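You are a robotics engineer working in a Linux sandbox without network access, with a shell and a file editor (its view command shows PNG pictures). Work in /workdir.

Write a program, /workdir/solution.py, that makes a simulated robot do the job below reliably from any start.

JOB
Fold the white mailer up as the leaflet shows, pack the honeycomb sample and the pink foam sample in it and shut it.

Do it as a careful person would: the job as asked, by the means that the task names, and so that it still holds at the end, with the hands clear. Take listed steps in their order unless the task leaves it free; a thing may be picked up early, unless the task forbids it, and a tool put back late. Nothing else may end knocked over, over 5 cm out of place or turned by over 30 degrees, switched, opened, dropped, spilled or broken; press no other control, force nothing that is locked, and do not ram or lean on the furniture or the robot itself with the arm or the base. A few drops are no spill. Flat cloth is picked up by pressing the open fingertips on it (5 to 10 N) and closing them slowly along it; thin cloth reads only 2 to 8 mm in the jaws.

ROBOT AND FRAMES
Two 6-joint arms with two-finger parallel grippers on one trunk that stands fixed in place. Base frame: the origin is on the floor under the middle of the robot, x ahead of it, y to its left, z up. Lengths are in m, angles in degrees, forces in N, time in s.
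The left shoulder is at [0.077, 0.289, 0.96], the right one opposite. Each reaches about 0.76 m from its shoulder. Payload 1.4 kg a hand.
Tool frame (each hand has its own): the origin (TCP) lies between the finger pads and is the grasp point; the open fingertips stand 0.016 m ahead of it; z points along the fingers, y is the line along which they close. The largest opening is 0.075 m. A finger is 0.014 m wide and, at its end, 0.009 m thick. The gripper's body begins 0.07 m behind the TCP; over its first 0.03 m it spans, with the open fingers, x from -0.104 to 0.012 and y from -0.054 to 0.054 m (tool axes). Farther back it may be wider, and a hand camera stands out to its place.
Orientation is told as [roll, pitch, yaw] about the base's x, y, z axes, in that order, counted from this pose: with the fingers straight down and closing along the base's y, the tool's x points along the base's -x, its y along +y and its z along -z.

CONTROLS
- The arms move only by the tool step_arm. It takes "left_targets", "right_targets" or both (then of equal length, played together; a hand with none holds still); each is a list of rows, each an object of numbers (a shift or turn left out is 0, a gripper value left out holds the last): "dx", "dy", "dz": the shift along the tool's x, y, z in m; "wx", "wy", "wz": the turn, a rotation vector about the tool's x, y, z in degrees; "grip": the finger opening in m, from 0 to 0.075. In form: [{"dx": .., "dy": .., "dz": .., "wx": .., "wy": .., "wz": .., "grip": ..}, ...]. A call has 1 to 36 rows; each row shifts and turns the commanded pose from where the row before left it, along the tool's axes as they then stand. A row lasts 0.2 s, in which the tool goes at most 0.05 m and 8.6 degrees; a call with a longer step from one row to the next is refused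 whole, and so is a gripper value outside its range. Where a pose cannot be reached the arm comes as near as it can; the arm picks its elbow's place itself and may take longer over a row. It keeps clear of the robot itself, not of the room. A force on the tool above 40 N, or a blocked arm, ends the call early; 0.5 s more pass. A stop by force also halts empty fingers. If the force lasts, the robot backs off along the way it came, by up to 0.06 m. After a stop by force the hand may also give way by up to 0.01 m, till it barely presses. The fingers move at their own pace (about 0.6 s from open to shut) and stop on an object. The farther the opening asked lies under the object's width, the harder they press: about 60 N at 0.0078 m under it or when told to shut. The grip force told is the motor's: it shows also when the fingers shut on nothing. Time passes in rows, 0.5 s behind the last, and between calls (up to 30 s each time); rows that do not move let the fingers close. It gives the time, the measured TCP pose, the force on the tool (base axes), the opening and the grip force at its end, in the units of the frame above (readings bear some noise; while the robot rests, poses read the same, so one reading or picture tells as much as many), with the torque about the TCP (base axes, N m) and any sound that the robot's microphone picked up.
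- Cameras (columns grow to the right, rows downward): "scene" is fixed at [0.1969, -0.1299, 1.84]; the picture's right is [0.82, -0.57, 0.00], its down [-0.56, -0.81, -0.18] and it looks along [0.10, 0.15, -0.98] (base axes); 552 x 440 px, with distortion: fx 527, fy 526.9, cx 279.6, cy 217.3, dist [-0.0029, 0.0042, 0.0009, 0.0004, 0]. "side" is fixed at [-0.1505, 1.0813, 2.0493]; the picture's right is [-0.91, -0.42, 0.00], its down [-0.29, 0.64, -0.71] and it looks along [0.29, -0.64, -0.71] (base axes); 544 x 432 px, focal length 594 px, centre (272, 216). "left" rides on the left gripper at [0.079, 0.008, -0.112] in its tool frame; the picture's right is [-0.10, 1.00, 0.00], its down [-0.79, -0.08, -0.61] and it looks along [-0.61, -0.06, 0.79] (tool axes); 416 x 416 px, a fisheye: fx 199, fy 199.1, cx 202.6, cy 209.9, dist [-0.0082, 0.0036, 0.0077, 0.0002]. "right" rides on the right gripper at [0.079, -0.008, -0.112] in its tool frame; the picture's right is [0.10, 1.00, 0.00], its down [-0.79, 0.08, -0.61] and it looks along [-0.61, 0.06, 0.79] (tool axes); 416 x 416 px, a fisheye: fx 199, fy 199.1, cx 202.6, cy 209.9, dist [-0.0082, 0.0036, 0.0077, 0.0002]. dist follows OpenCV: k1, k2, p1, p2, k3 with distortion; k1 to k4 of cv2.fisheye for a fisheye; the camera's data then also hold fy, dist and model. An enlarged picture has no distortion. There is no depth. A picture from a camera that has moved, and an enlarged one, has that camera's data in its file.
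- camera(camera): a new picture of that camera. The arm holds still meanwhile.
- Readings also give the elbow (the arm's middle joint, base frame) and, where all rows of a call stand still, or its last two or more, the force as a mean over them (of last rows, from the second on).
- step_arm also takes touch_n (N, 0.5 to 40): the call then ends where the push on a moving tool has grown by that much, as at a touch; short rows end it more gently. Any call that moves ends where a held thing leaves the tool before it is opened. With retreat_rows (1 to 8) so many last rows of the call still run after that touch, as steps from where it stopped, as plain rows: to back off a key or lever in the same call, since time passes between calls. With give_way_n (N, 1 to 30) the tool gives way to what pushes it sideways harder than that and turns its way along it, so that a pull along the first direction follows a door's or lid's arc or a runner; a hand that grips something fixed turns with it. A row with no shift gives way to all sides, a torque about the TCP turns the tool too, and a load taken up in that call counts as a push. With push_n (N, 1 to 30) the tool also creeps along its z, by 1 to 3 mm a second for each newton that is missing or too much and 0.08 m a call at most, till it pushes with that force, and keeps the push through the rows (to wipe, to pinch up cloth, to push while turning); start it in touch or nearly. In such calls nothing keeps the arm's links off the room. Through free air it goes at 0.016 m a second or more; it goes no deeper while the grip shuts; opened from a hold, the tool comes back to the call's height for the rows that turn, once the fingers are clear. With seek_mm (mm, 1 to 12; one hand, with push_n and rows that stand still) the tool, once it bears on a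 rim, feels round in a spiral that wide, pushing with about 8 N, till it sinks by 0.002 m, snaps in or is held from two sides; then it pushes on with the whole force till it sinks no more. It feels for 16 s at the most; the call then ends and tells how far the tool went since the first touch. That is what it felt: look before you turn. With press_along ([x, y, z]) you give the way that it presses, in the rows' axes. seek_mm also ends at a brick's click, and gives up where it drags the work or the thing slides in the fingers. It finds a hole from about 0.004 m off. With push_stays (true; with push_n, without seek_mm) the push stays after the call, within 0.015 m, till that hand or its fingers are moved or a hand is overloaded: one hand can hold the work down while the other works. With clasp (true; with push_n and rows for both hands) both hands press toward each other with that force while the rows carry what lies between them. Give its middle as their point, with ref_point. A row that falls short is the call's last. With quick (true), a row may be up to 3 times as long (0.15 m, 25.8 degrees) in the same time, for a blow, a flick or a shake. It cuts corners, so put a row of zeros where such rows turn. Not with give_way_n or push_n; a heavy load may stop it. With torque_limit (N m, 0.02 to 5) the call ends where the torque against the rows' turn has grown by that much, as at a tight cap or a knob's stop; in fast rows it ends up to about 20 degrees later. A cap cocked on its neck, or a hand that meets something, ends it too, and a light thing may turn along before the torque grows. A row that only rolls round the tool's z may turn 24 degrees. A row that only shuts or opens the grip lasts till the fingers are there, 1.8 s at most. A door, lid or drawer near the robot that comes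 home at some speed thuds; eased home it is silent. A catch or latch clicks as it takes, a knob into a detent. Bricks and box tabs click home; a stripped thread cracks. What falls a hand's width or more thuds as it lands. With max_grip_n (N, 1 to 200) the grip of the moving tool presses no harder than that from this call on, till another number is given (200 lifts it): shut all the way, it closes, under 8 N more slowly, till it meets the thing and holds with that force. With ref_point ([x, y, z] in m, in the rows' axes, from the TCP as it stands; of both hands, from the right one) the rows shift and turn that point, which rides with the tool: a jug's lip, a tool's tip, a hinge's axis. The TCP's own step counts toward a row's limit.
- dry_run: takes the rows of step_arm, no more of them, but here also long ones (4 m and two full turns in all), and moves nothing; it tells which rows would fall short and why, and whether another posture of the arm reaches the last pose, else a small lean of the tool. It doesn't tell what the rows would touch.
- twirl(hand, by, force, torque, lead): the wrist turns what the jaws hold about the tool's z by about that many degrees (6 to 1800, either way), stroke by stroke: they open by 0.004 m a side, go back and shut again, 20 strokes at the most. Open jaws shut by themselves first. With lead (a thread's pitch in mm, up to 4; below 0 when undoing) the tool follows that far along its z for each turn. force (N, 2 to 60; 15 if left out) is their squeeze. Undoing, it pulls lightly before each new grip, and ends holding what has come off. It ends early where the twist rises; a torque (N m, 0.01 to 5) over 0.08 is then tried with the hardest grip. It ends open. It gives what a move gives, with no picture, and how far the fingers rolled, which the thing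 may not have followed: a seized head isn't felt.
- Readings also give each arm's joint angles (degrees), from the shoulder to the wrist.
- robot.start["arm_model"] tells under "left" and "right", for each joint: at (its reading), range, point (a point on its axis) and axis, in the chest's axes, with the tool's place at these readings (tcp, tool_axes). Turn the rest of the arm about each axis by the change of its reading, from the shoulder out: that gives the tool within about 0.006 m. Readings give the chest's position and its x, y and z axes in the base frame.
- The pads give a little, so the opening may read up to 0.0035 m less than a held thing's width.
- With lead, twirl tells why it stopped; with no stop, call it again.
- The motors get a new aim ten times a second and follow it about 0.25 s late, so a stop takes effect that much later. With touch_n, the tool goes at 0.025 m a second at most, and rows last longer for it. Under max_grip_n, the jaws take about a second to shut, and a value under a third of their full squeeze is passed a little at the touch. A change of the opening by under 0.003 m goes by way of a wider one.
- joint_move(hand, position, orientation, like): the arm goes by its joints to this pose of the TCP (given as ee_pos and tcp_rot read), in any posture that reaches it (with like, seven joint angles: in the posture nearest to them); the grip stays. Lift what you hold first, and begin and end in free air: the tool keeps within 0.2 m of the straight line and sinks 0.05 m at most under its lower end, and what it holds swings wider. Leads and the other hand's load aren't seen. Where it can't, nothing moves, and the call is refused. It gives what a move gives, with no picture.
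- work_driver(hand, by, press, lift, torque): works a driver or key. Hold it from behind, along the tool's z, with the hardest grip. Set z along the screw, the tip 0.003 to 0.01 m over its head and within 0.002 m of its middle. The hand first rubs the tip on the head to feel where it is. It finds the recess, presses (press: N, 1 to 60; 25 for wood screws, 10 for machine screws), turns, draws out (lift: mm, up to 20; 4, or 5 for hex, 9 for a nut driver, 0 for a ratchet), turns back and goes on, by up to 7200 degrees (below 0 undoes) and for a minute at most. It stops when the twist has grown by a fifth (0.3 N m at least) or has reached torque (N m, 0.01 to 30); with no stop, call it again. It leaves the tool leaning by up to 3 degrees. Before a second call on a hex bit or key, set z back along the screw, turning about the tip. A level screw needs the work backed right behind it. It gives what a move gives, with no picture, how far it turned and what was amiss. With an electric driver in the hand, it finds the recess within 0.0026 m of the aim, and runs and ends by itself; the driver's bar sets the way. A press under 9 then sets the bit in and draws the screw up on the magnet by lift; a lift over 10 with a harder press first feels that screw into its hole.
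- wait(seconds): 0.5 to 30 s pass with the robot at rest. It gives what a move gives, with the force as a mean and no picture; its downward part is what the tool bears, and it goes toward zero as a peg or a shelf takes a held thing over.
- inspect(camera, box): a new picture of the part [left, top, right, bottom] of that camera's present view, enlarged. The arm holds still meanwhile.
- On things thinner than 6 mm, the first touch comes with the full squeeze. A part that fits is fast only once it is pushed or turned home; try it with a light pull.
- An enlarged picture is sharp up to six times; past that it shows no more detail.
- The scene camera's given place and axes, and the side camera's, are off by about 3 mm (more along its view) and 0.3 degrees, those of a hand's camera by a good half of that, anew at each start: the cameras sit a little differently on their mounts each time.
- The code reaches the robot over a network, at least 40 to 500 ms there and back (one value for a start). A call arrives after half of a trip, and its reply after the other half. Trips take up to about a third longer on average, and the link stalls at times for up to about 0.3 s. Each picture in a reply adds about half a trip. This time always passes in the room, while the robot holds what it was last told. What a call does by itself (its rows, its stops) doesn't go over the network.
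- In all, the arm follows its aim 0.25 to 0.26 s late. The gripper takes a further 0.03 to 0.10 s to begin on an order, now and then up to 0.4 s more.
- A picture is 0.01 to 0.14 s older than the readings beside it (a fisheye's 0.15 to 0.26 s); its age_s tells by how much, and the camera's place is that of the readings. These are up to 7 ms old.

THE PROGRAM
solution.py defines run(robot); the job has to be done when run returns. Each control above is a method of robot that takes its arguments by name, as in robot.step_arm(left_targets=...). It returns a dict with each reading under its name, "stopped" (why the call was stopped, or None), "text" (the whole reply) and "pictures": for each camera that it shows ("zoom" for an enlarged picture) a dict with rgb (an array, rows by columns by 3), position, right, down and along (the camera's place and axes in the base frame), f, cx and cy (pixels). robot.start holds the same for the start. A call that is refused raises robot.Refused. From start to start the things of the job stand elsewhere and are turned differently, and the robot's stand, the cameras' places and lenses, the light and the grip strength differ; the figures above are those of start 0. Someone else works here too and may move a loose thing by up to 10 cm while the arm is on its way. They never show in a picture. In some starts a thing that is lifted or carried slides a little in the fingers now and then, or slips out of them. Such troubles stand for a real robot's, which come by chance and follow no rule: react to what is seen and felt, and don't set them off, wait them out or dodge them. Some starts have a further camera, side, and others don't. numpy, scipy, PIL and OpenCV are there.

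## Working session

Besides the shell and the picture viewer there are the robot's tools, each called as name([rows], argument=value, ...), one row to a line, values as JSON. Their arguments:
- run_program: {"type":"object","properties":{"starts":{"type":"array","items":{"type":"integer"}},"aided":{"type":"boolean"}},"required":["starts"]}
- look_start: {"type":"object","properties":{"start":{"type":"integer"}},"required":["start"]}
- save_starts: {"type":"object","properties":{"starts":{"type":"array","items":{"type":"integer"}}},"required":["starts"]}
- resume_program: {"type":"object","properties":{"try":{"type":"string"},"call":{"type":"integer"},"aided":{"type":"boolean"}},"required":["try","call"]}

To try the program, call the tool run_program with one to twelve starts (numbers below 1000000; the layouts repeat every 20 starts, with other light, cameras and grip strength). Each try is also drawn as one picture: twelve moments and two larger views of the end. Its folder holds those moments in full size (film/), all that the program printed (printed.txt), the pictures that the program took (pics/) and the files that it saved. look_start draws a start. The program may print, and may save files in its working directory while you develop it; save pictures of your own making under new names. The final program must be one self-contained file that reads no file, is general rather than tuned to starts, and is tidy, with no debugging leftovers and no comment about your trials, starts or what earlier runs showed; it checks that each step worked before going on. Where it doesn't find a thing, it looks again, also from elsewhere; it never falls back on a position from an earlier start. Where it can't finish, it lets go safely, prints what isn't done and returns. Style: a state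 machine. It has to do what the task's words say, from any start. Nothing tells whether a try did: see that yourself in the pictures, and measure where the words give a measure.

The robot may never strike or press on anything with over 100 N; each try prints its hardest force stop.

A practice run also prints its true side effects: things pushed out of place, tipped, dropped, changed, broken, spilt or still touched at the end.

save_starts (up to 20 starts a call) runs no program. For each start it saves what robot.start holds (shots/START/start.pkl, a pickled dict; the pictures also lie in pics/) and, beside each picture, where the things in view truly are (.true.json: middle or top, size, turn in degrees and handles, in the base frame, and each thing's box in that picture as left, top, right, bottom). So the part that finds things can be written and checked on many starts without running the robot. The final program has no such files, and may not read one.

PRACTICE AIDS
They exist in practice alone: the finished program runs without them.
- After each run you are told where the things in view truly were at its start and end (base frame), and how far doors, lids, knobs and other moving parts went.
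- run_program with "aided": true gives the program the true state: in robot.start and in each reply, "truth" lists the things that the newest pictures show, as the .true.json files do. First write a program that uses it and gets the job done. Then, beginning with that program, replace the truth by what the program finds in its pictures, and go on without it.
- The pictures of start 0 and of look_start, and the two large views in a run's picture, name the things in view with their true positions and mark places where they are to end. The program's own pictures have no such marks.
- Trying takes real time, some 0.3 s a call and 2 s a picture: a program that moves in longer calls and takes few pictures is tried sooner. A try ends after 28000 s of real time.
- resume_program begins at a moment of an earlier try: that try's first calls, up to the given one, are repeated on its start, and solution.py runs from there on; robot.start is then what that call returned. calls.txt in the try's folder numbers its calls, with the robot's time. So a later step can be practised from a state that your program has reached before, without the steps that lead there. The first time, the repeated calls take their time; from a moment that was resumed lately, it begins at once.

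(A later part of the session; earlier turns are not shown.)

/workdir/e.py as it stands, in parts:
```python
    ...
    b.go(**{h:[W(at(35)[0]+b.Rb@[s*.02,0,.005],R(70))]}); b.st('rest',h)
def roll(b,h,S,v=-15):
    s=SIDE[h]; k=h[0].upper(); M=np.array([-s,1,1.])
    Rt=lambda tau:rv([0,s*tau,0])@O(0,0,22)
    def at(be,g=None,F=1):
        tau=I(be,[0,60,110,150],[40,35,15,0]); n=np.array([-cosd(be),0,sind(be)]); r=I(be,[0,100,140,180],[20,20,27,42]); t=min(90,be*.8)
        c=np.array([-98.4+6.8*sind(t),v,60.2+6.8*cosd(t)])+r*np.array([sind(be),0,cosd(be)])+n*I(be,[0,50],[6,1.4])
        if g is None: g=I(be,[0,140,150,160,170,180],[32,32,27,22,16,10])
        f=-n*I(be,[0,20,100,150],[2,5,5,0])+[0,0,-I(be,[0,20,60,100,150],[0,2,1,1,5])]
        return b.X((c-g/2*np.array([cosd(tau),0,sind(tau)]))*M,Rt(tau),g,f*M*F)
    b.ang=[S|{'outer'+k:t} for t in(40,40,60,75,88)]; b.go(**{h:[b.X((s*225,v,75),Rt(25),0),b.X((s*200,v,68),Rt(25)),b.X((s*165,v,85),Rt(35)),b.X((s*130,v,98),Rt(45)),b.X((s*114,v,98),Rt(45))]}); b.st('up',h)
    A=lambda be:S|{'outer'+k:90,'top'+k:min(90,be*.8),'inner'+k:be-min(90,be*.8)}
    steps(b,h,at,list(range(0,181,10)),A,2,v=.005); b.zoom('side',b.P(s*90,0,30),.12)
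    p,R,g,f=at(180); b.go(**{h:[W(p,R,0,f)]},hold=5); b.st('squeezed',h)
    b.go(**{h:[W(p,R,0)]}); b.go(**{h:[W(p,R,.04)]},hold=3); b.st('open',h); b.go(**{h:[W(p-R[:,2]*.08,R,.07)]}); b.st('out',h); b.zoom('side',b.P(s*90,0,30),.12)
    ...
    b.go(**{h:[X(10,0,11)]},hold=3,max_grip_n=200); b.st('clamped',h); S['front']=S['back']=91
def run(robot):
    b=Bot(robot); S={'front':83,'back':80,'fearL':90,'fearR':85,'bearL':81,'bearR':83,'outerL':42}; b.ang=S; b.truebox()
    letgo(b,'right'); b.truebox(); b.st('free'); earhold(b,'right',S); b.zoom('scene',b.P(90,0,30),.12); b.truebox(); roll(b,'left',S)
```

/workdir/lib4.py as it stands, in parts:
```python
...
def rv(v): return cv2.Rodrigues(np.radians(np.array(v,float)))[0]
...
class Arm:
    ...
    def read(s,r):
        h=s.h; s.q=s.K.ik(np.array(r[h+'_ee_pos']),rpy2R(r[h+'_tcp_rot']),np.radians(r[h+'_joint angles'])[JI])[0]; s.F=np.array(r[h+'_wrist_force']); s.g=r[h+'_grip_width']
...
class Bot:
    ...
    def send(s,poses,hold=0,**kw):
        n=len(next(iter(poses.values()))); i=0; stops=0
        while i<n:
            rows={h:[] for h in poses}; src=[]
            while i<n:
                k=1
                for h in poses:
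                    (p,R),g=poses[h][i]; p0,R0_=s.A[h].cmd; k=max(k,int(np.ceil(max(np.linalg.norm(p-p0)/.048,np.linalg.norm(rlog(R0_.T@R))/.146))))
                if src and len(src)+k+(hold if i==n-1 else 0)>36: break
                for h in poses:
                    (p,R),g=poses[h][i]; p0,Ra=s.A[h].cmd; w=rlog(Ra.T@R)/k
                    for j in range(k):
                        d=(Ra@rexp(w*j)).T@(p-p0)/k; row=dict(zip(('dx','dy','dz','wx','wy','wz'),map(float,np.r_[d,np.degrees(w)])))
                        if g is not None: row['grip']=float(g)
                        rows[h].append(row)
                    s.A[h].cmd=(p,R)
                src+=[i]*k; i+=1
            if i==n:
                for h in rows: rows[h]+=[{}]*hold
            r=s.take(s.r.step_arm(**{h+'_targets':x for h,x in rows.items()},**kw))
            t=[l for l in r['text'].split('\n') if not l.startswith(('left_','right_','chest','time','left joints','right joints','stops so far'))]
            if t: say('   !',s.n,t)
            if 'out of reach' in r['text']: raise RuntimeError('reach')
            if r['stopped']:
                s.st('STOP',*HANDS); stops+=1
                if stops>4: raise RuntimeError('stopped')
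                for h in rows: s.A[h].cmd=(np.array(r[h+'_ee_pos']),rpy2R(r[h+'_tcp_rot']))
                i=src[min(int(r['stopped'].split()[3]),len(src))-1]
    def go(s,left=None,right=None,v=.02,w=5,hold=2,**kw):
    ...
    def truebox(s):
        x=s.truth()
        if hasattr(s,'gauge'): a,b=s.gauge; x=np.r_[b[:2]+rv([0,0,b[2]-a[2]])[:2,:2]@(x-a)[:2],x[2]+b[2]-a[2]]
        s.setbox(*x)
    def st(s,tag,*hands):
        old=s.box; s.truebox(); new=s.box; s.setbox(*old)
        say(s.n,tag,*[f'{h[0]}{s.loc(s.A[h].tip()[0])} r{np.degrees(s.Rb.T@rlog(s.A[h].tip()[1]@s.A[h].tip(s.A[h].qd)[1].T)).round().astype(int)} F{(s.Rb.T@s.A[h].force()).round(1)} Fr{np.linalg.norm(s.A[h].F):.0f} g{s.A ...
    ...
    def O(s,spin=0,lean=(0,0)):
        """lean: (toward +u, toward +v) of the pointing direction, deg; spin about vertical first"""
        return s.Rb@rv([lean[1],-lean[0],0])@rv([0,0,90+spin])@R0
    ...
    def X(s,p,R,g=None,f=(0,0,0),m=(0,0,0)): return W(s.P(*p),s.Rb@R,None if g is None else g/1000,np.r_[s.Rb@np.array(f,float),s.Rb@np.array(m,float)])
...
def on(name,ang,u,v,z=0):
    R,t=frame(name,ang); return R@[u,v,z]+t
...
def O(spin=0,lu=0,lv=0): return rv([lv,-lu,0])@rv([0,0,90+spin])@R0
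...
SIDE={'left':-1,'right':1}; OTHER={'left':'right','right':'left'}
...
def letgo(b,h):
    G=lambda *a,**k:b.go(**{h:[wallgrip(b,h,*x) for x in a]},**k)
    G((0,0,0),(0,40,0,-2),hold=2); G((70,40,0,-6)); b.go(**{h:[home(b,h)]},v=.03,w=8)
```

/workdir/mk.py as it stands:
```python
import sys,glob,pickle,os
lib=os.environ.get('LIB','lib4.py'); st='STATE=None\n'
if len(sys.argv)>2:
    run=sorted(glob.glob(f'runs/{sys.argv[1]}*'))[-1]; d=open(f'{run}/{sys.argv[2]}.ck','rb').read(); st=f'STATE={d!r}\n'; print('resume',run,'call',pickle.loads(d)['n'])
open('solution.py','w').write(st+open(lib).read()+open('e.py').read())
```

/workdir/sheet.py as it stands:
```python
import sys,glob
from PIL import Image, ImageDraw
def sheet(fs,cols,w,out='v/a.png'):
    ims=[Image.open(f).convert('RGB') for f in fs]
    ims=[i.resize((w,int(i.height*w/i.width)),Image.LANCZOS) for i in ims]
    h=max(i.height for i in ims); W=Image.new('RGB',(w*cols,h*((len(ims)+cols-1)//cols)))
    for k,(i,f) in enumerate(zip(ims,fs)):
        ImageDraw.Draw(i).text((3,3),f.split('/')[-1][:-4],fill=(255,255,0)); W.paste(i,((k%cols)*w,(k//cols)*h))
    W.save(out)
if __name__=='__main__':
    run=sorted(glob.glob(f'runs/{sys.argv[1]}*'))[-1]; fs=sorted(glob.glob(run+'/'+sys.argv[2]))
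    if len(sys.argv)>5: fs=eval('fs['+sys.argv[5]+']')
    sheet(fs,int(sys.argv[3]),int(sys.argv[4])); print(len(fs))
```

```bash
cd /workdir && cat runs/041*/log.txt | sed 's/ fear[LR]=[0-9]*//g; s/ bearR=[0-9]*//; s/ r\[[- 0-9]*\] F/ F/' | cut -c1-200; python sheet.py 041 'pics/*zoom.png' 3 450
```

```text
184 free front=83 back=78 outerL=42 bearL=80 | box [0. 0.] 0.0 
186 around r[96.   9.2 30.5] F[ 0.3 -0.7  0.8] Fr5 g36.1 front=83 back=78 outerL=42 bearL=80 | box [-0.1 -0.1] 0.0 
187 nipped r[94.2 10.8 31.1] F[-0.2 -0.  -0. ] Fr5 g2.8 front=83 back=78 outerL=41 bearL=80 | box [-3.4  0.3] -0.2 
188 drag r[93.   9.6 27.3] F[ 0.6 -1.5  8. ] Fr10 g2.9 front=84 back=78 outerL=41 bearL=80 | box [-3.4  0.3] -0.2 
189 drag r[93.8  7.9 11.2] F[-0.3 -0.3 10.6] Fr14 g2.9 front=93 back=87 outerL=39 bearL=80 | box [-2.2 -3.4] 0.7 
190 clamped r[94.3  7.5 10.9] F[-0.2 -0.4 10.7] Fr15 g1.8 front=93 back=87 outerL=39 bearL=80 | box [-2.2 -3.4] 0.7 
192 up l[-118.   -18.2   92.4] F[-1.  -0.8 -1.2] Fr3 g0.1 front=93 back=87 outerL=81 bearL=88 topL=3 innerL=2 | box [ 0.2 -0.1] -0.0 
193 10 l[-103.   -18.6   81.8] F[-1.6  0.4  2.4] Fr5 g31.9 front=93 back=87 outerL=90 bearL=90 topL=14 innerL=11 | box [ 0.3 -0.1] -0.0 
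194 30 l[-93.5 -20.2  75.8] F[-1.3  1.1  2.3] Fr4 g31.9 front=93 back=87 outerL=90 bearL=90 topL=30 innerL=13 | box [ 0.5 -0.7] 0.5 
195 50 l[-87.7 -20.2  69.6] F[-1.8  0.1  4.3] Fr5 g32.0 front=93 back=87 outerL=90 bearL=90 topL=45 innerL=13 | box [ 0.6 -0.9] 0.6 
196 70 l[-86.5 -20.3  63.3] F[-0.4  0.3  3.4] Fr4 g32.0 front=93 back=87 outerL=90 bearL=90 topL=61 innerL=12 | box [ 0.6 -1. ] 0.6 
197 90 l[-87.3 -20.2  57.3] F[-0.9 -1.   8. ] Fr7 g32.0 front=93 back=87 outerL=90 bearL=90 topL=69 innerL=23 | box [ 0.6 -0.8] 0.5 
198 110 l[-87.4 -19.7  58.5] F[-2.1 -4.9 18.6] Fr18 g32.0 front=93 back=87 outerL=90 bearL=90 topL=70 innerL=22 | box [ 0.7 -0.6] 0.4 
199 130 l[-87.6 -21.   56.9] F[-2.5 -9.  29.4] Fr31 g31.9 front=93 back=87 outerL=90 bearL=90 topL=70 innerL=22 | box [ 0.7 -0.6] 0.4 
   ! 200 ['stopped in row 4 (left hand): the force on the tool passed its limit at 43 N (the readings are from after the stop); the commanded pose is now the measured one']
200 STOP l[-85.8 -18.6  63.4] F[ -2.3 -14.8  44.9] Fr8 g27.1 r[96.7 13.3 15.4] r[0 0 1] F[ 0.4 -0.7 12.3] Fr5 g2.3 front=93 back=87 outerL=90 bearL=90 topL=69 innerL=23 | box [ 0.8 -0.6] 0.4 
   ! 201 ['stopped in row 3 (left hand): the force on the tool passed its limit at 48 N (the readings are from after the stop); the commanded pose is now the measured one']
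201 STOP l[-84.5 -18.7  63.4] F[ -2.1 -14.9  45.4] Fr8 g27.1 r[96.7 13.7 16. ] r[0 0 1] F[ 0.6 -0.9 12.7] Fr4 g2.3 front=93 back=87 outerL=90 bearL=90 topL=70 innerL=23 | box [ 0.8 -0.5] 0.5 
   ! 202 ['stopped in row 3 (left hand): the force on the tool passed its limit at 45 N (the readings are from after the stop); the commanded pose is now the measured one']
202 STOP l[-84.7 -18.6  63.5] F[ -2.1 -14.9  45.6] Fr8 g27.1 r[96.8 13.9 16. ] r[0 0 1] F[ 0.6 -0.8 12.6] Fr3 g2.3 front=93 back=87 outerL=90 bearL=90 topL=70 innerL=22 | box [ 0.8 -0.5] 0.5 
   ! 203 ['stopped in row 3 (left hand): the force on the tool passed its limit at 47 N (the readings are from after the stop); the commanded pose is now the measured one']
203 STOP l[-84.8 -18.4  63.6] F[ -1.9 -15.   45.7] Fr9 g27.0 r[97.  13.9 16. ] r[0 0 1] F[ 0.6 -0.8 12.5] Fr2 g2.3 front=93 back=87 outerL=90 bearL=90 topL=70 innerL=22 | box [ 1.  -0.5] 0.5 
   ! 204 ['stopped in row 3 (left hand): the force on the tool passed its limit at 43 N (the readings are from after the stop); the commanded pose is now the measured one']
204 STOP l[-84.7 -18.3  63.7] F[ -1.8 -15.   45.5] Fr8 g27.0 r[97.  14.1 16.1] r[0 0 1] F[ 0.6 -0.7 12.5] Fr2 g2.1 front=93 back=87 outerL=90 bearL=90 topL=71 innerL=21 | box [ 1.2 -0.4] 0.5 
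1
```

```bash
cd /workdir && sed -i "s/if stops>4: raise/if stops>(3 if 'held' in r['stopped'] else 0): raise/" lib4.py && python - <<'EOF'
s=open('e.py').read()
s=s.replace("Rt=lambda tau:rv([0,s*tau,0])@O(0,0,22)","Rt=lambda tau:rv([0,s*tau,0])@O(0,0,28)").replace("def roll(b,h,S,v=-15)","def roll(b,h,S,v=-12)")
i=s.index('def run(')
s=s[:i]+'''def winggrip(b,h,th,g,back=0,f=0):
    s=SIDE[h]; R=rv([th-90,0,0])@O(s*90,-s*45,0); return b.X(on('lid',{'back':th},s*108,158)-R[:,2]*back,R,g,(0,0,-f))
def winghold(b,h,S,th,to=89):
    G=lambda *a,**k:b.go(**{h:[winggrip(b,h,*x) for x in a]},**k); b.ang=S
    G((th,50,70),v=.03,w=8); G((th,50,0),v=.012); G((th,10),(th,0),hold=3); b.st('nipped',h); S['back']=to; G((to,0,0,2),v=.005); G((to,0,0,8)); b.st('held',h)
def run(robot):
    b=Bot(robot); S={'front':83,'back':80,'fearL':90,'fearR':85,'bearL':81,'bearR':83,'outerL':42}; b.ang=S; b.truebox()
    letgo(b,'right'); b.truebox(); b.st('free'); winghold(b,'right',S,79); b.truebox(); roll(b,'left',S)
'''
open('e.py','w').write(s)
EOF
cat > dd <<'EOF'
#!/bin/bash
python dry.py $1 $2 | sed -E 's/ [lr]\.shank\/[a-zA-Z]+=[-0-9]+@[0-9]+//g' | grep -v '^[0-9]* {[^}]*} *$' | cut -c1-200 | head -${3:-25}; python mk.py $1 $2
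EOF
cat > lg <<'EOF'
#!/bin/bash
cat $(ls -d runs/* | tail -1)/log.txt | sed -E "s/ r\[[- 0-9]*\] F/ F/g; s/ +/ /g; s/\[ /[/g; s/ (${1:-xx})[LR]?=[-0-9]+//g; s/the commanded pose is now the measured one//" | cut -c1-220
EOF
chmod +x dd lg; ./dd 040 flap
```

```text
resume runs/040_start19 call 179
```

resume_program(try="040_start19", call=179, aided=true)

```text
start 19: the program ran to its end; ended at 561 s after 28 calls; force stops 0; side effects: mailer right dust is still touched; picture: runs/042_start19/film.png
truly, at the start (base frame, m): white mailer middle [0.319, 0.122, 0.741], turned -91.0 degrees; honeycomb sample middle [0.42, -0.144, 0.749], turned 72.0 degrees; white mailer inside top [0.323, 0.122, 0.743], turned -91.0 degrees; pink foam sample middle [0.605, -0.082, 0.748], turned 38.0 degrees; white mailer front wall middle [0.238, 0.123, 0.741], turned to -0.0 degrees (shut 90.0, open 0.0); white mailer back wall middle [0.4, 0.121, 0.741], turned to -0.0 degrees (shut 90.0, open 0.0); white mailer left outer wall middle [0.32, 0.25, 0.741], turned to -0.0 degrees (shut 90.0, open 0.0); white mailer left front ear middle [0.241, 0.24, 0.741], turned to -0.0 degrees (shut 90.0, open 0.0); white mailer right outer wall middle [0.318, -0.006, 0.741], turned to -0.0 degrees (shut 90.0, open 0.0); white mailer left back ear middle [0.4, 0.238, 0.741], turned to 0.0 degrees (shut 90.0, open 0.0); white mailer right front ear middle [0.238, 0.005, 0.741], turned to -0.0 degrees (shut 90.0, open 0.0); white mailer left wall top middle [0.321, 0.283, 0.741], turned to -0.0 degrees (shut 90.0, open 0.0); white mailer right back ear middle [0.397, 0.004, 0.741], turned to 0.0 degrees (shut 90.0, open 0.0); white mailer right wall top middle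 [0.317, -0.039, 0.741], turned to -0.0 degrees (shut 90.0, open 0.0); white mailer lid middle [0.48, 0.12, 0.741], turned to -0.0 degrees (shut 90.0, open 0.0); white mailer left inner wall middle [0.321, 0.315, 0.741], turned to -0.0 degrees (shut 90.0, open 0.0)
truly, at the end (base frame, m): white mailer middle [0.367, 0.197, 0.742], turned -84.0 degrees; honeycomb sample middle [0.42, -0.144, 0.749], turned 72.0 degrees; white mailer inside top [0.371, 0.198, 0.743], turned -84.0 degrees; pink foam sample middle [0.605, -0.082, 0.748], turned 38.0 degrees; white mailer right lid wing middle [0.438, 0.096, 0.85], turned to -0.7 degrees (shut 90.0, open 0.0); white mailer left wall top middle [0.356, 0.292, 0.801], turned to 83.9 degrees (shut 90.0, open 0.0); white mailer left front ear middle [0.324, 0.288, 0.772], turned to 89.4 degrees (shut 90.0, open 0.0); white mailer left inner wall middle [0.357, 0.288, 0.773], turned to 95.4 degrees (shut 90.0, open 0.0); white mailer left outer wall middle [0.356, 0.295, 0.771], turned to 89.5 degrees (shut 90.0, open 0.0); white mailer right back ear middle [0.409, 0.104, 0.771], turned to 84.2 degrees (shut 90.0, open 0.0); white mailer left back ear middle [0.387, 0.295, 0.771], turned to 89.4 degrees (shut 90.0, open 0.0); white mailer left lid wing middle [0.413, 0.312, 0.85], turned to 1.4 degrees (shut 90.0, open 0.0); white mailer lid middle [0.426, 0.204, 0.85], turned to 1.6 degrees (shut 90.0, open 0.0); white mailer front wall middle [0.312, 0.191, 0.771], turned to 83.1 degrees (shut 90.0, open 0.0); white mailer right front ear middle [0.345, 0.098, 0.772], turned to 85.6 degrees (shut 90.0, open 0.0); white mailer right outer wall middle [0.381, 0.07, 0.742], turned to 0.4 degrees (shut 90.0, open 0.0)
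truly, parts that move: white mailer front wall turns from 90 (shut) to 0 (open) degrees: -0 at the start, -0 to 90.7 on the way, 83.1 at the end; white mailer back wall turns from 90 (shut) to 0 (open) degrees: -0 at the start, -0 to 85.6 on the way, 85.1 at the end; white mailer left outer wall turns from 90 (shut) to 0 (open) degrees: -0 at the start, -0 to 90.4 on the way, 89.5 at the end; white mailer left front ear turns from 90 (shut) to 0 (open) degrees: -0 at the start, -0 to 90.1 on the way, 89.4 at the end; white mailer right outer wall turns from 90 (shut) to 0 (open) degrees: -0 at the start, -0 to 0.6 on the way, 0.4 at the end; white mailer left back ear turns from 90 (shut) to 0 (open) degrees: 0 at the start, 0 to 90.1 on the way, 89.4 at the end; white mailer right front ear turns from 90 (shut) to 0 (open) degrees: -0 at the start, -0 to 85.7 on the way, 85.6 at the end; white mailer left wall top turns from 90 (shut) to 0 (open) degrees: -0 at the start, -0 to 93.7 on the way, 83.9 at the end
```

```bash
cd /workdir && ./lg 'fear|bear'
```

```text
184 free front=83 back=79 outerL=42 | box [0. 0.] 0.0 
187 nipped r[108.4 69.2 101.4] F[-0. -0.4 -0.6] Fr4 g1.8 front=83 back=79 outerL=42 | box [-1.2 -3.7] -1.5 
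189 held r[111.2 49.8 101.1] F[-0.1 -0. 7.1] Fr8 g1.8 front=83 back=79 outerL=41 lid=2 | box [-0.8 -9. ] -2.2 
190 up l[-117.6 -14. 92.7] F[-0.4 -0.1 -1.9] Fr4 g0.1 front=83 back=79 outerL=81 topL=3 lid=2 innerL=2 | box [0.9 1.6] 1.1 1
191 10 l[-101.1 -19.2 80.5] F[-1.3 -0.5 1.8] Fr4 g32.1 front=83 back=79 outerL=90 topL=14 lid=2 innerL=11 | box [2.4 -1.4] 2.7 
192 30 l[-87.8 -25.7 75.2] F[-0.9 0.1 2.9] Fr3 g32.2 front=83 back=79 outerL=90 topL=30 lid=2 innerL=13 wingR=3 | box [4.7 -5. ] 4.8 
193 50 l[-82.7 -25.3 68.5] F[-1.1 -0.8 4.2] Fr4 g32.3 front=83 back=79 outerL=90 topL=46 lid=2 innerL=13 wingR=3 | box [4.8 -4.9] 4.7 
194 70 l[-82. -24.6 60.2] F[-0.1 -0.2 4.2] Fr4 g32.4 front=83 back=79 outerL=90 topL=68 lid=2 innerL=12 wingR=3 | box [4.9 -4.9] 4.7 
195 90 l[-82.6 -24.3 52.8] F[1. -0.4 4.8] Fr3 g32.3 front=83 back=86 outerL=90 topL=88 lid=2 innerL=12 wingR=3 | box [4.7 -3.7] 5.0 
196 110 l[-82.9 -23.2 47. ] F[2.1 -0.5 4.9] Fr3 g32.4 front=84 back=86 outerL=90 topL=91 lid=2 innerL=29 wingR=3 | box [4.7 -3.7] 5.0 
197 130 l[-86.5 -24.7 36. ] F[2.2 1. 0.2] Fr5 g32.3 front=84 back=86 outerL=90 topL=92 lid=2 innerL=54 wingR=3 | box [4.6 -3.8] 5.0 
198 150 l[-83.5 -24.5 26.7] F[1.6 0.9 -0.3] Fr3 g27.6 front=84 back=86 outerL=90 topL=94 lid=2 innerL=62 wingR=3 | box [4.3 -3.7] 5.0 
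199 170 l[-88.7 -23.5 22.6] F[0.7 -4.7 13.5] Fr20 g16.9 front=83 back=86 outerL=89 topL=78 lid=2 innerL=91 wingR=3 | box [4.1 -3.7] 4.9 
 ! 200 ['stopped in row 2 (left hand): the held thing left the tool; ']
200 STOP l[-94.2 -19.4 23.6] F[0.3 -8.3 22.8] Fr2 g23.5 r[109.7 60.4 102.8] F[0. -0.3 7.4] Fr2 g1.8 front=83 back=85 outerL=90 topL=75 lid=2 innerL=104 | box [2.1 -4.4] 2.1 
 ! 201 ['heard: click']
201 180 l[-94.8 -19. 14.6] F[0.4 1.1 1.4] Fr10 g10.0 front=83 back=85 outerL=90 topL=84 lid=2 innerL=96 | box [1.8 -4.2] 2.1 
203 squeezed l[-95.8 -18.7 14.3] F[0.2 1.5 0.5] Fr10 g8.8 front=83 back=85 outerL=90 topL=84 lid=2 innerL=96 | box [1.5 -4.7] 1.4 
205 open l[-95.5 -17.6 15.2] F[0.2 1.1 -3.4] Fr1 g39.6 front=83 back=85 outerL=90 topL=84 lid=2 innerL=95 | box [1.3 -4.7] 1.4 
206 out l[-95.6 -49.3 89.2] F[-0.1 0.4 -0.7] Fr3 g69.6 front=83 back=85 outerL=90 topL=84 lid=2 innerL=95 | box [1.4 -4.9] 1.3 
```

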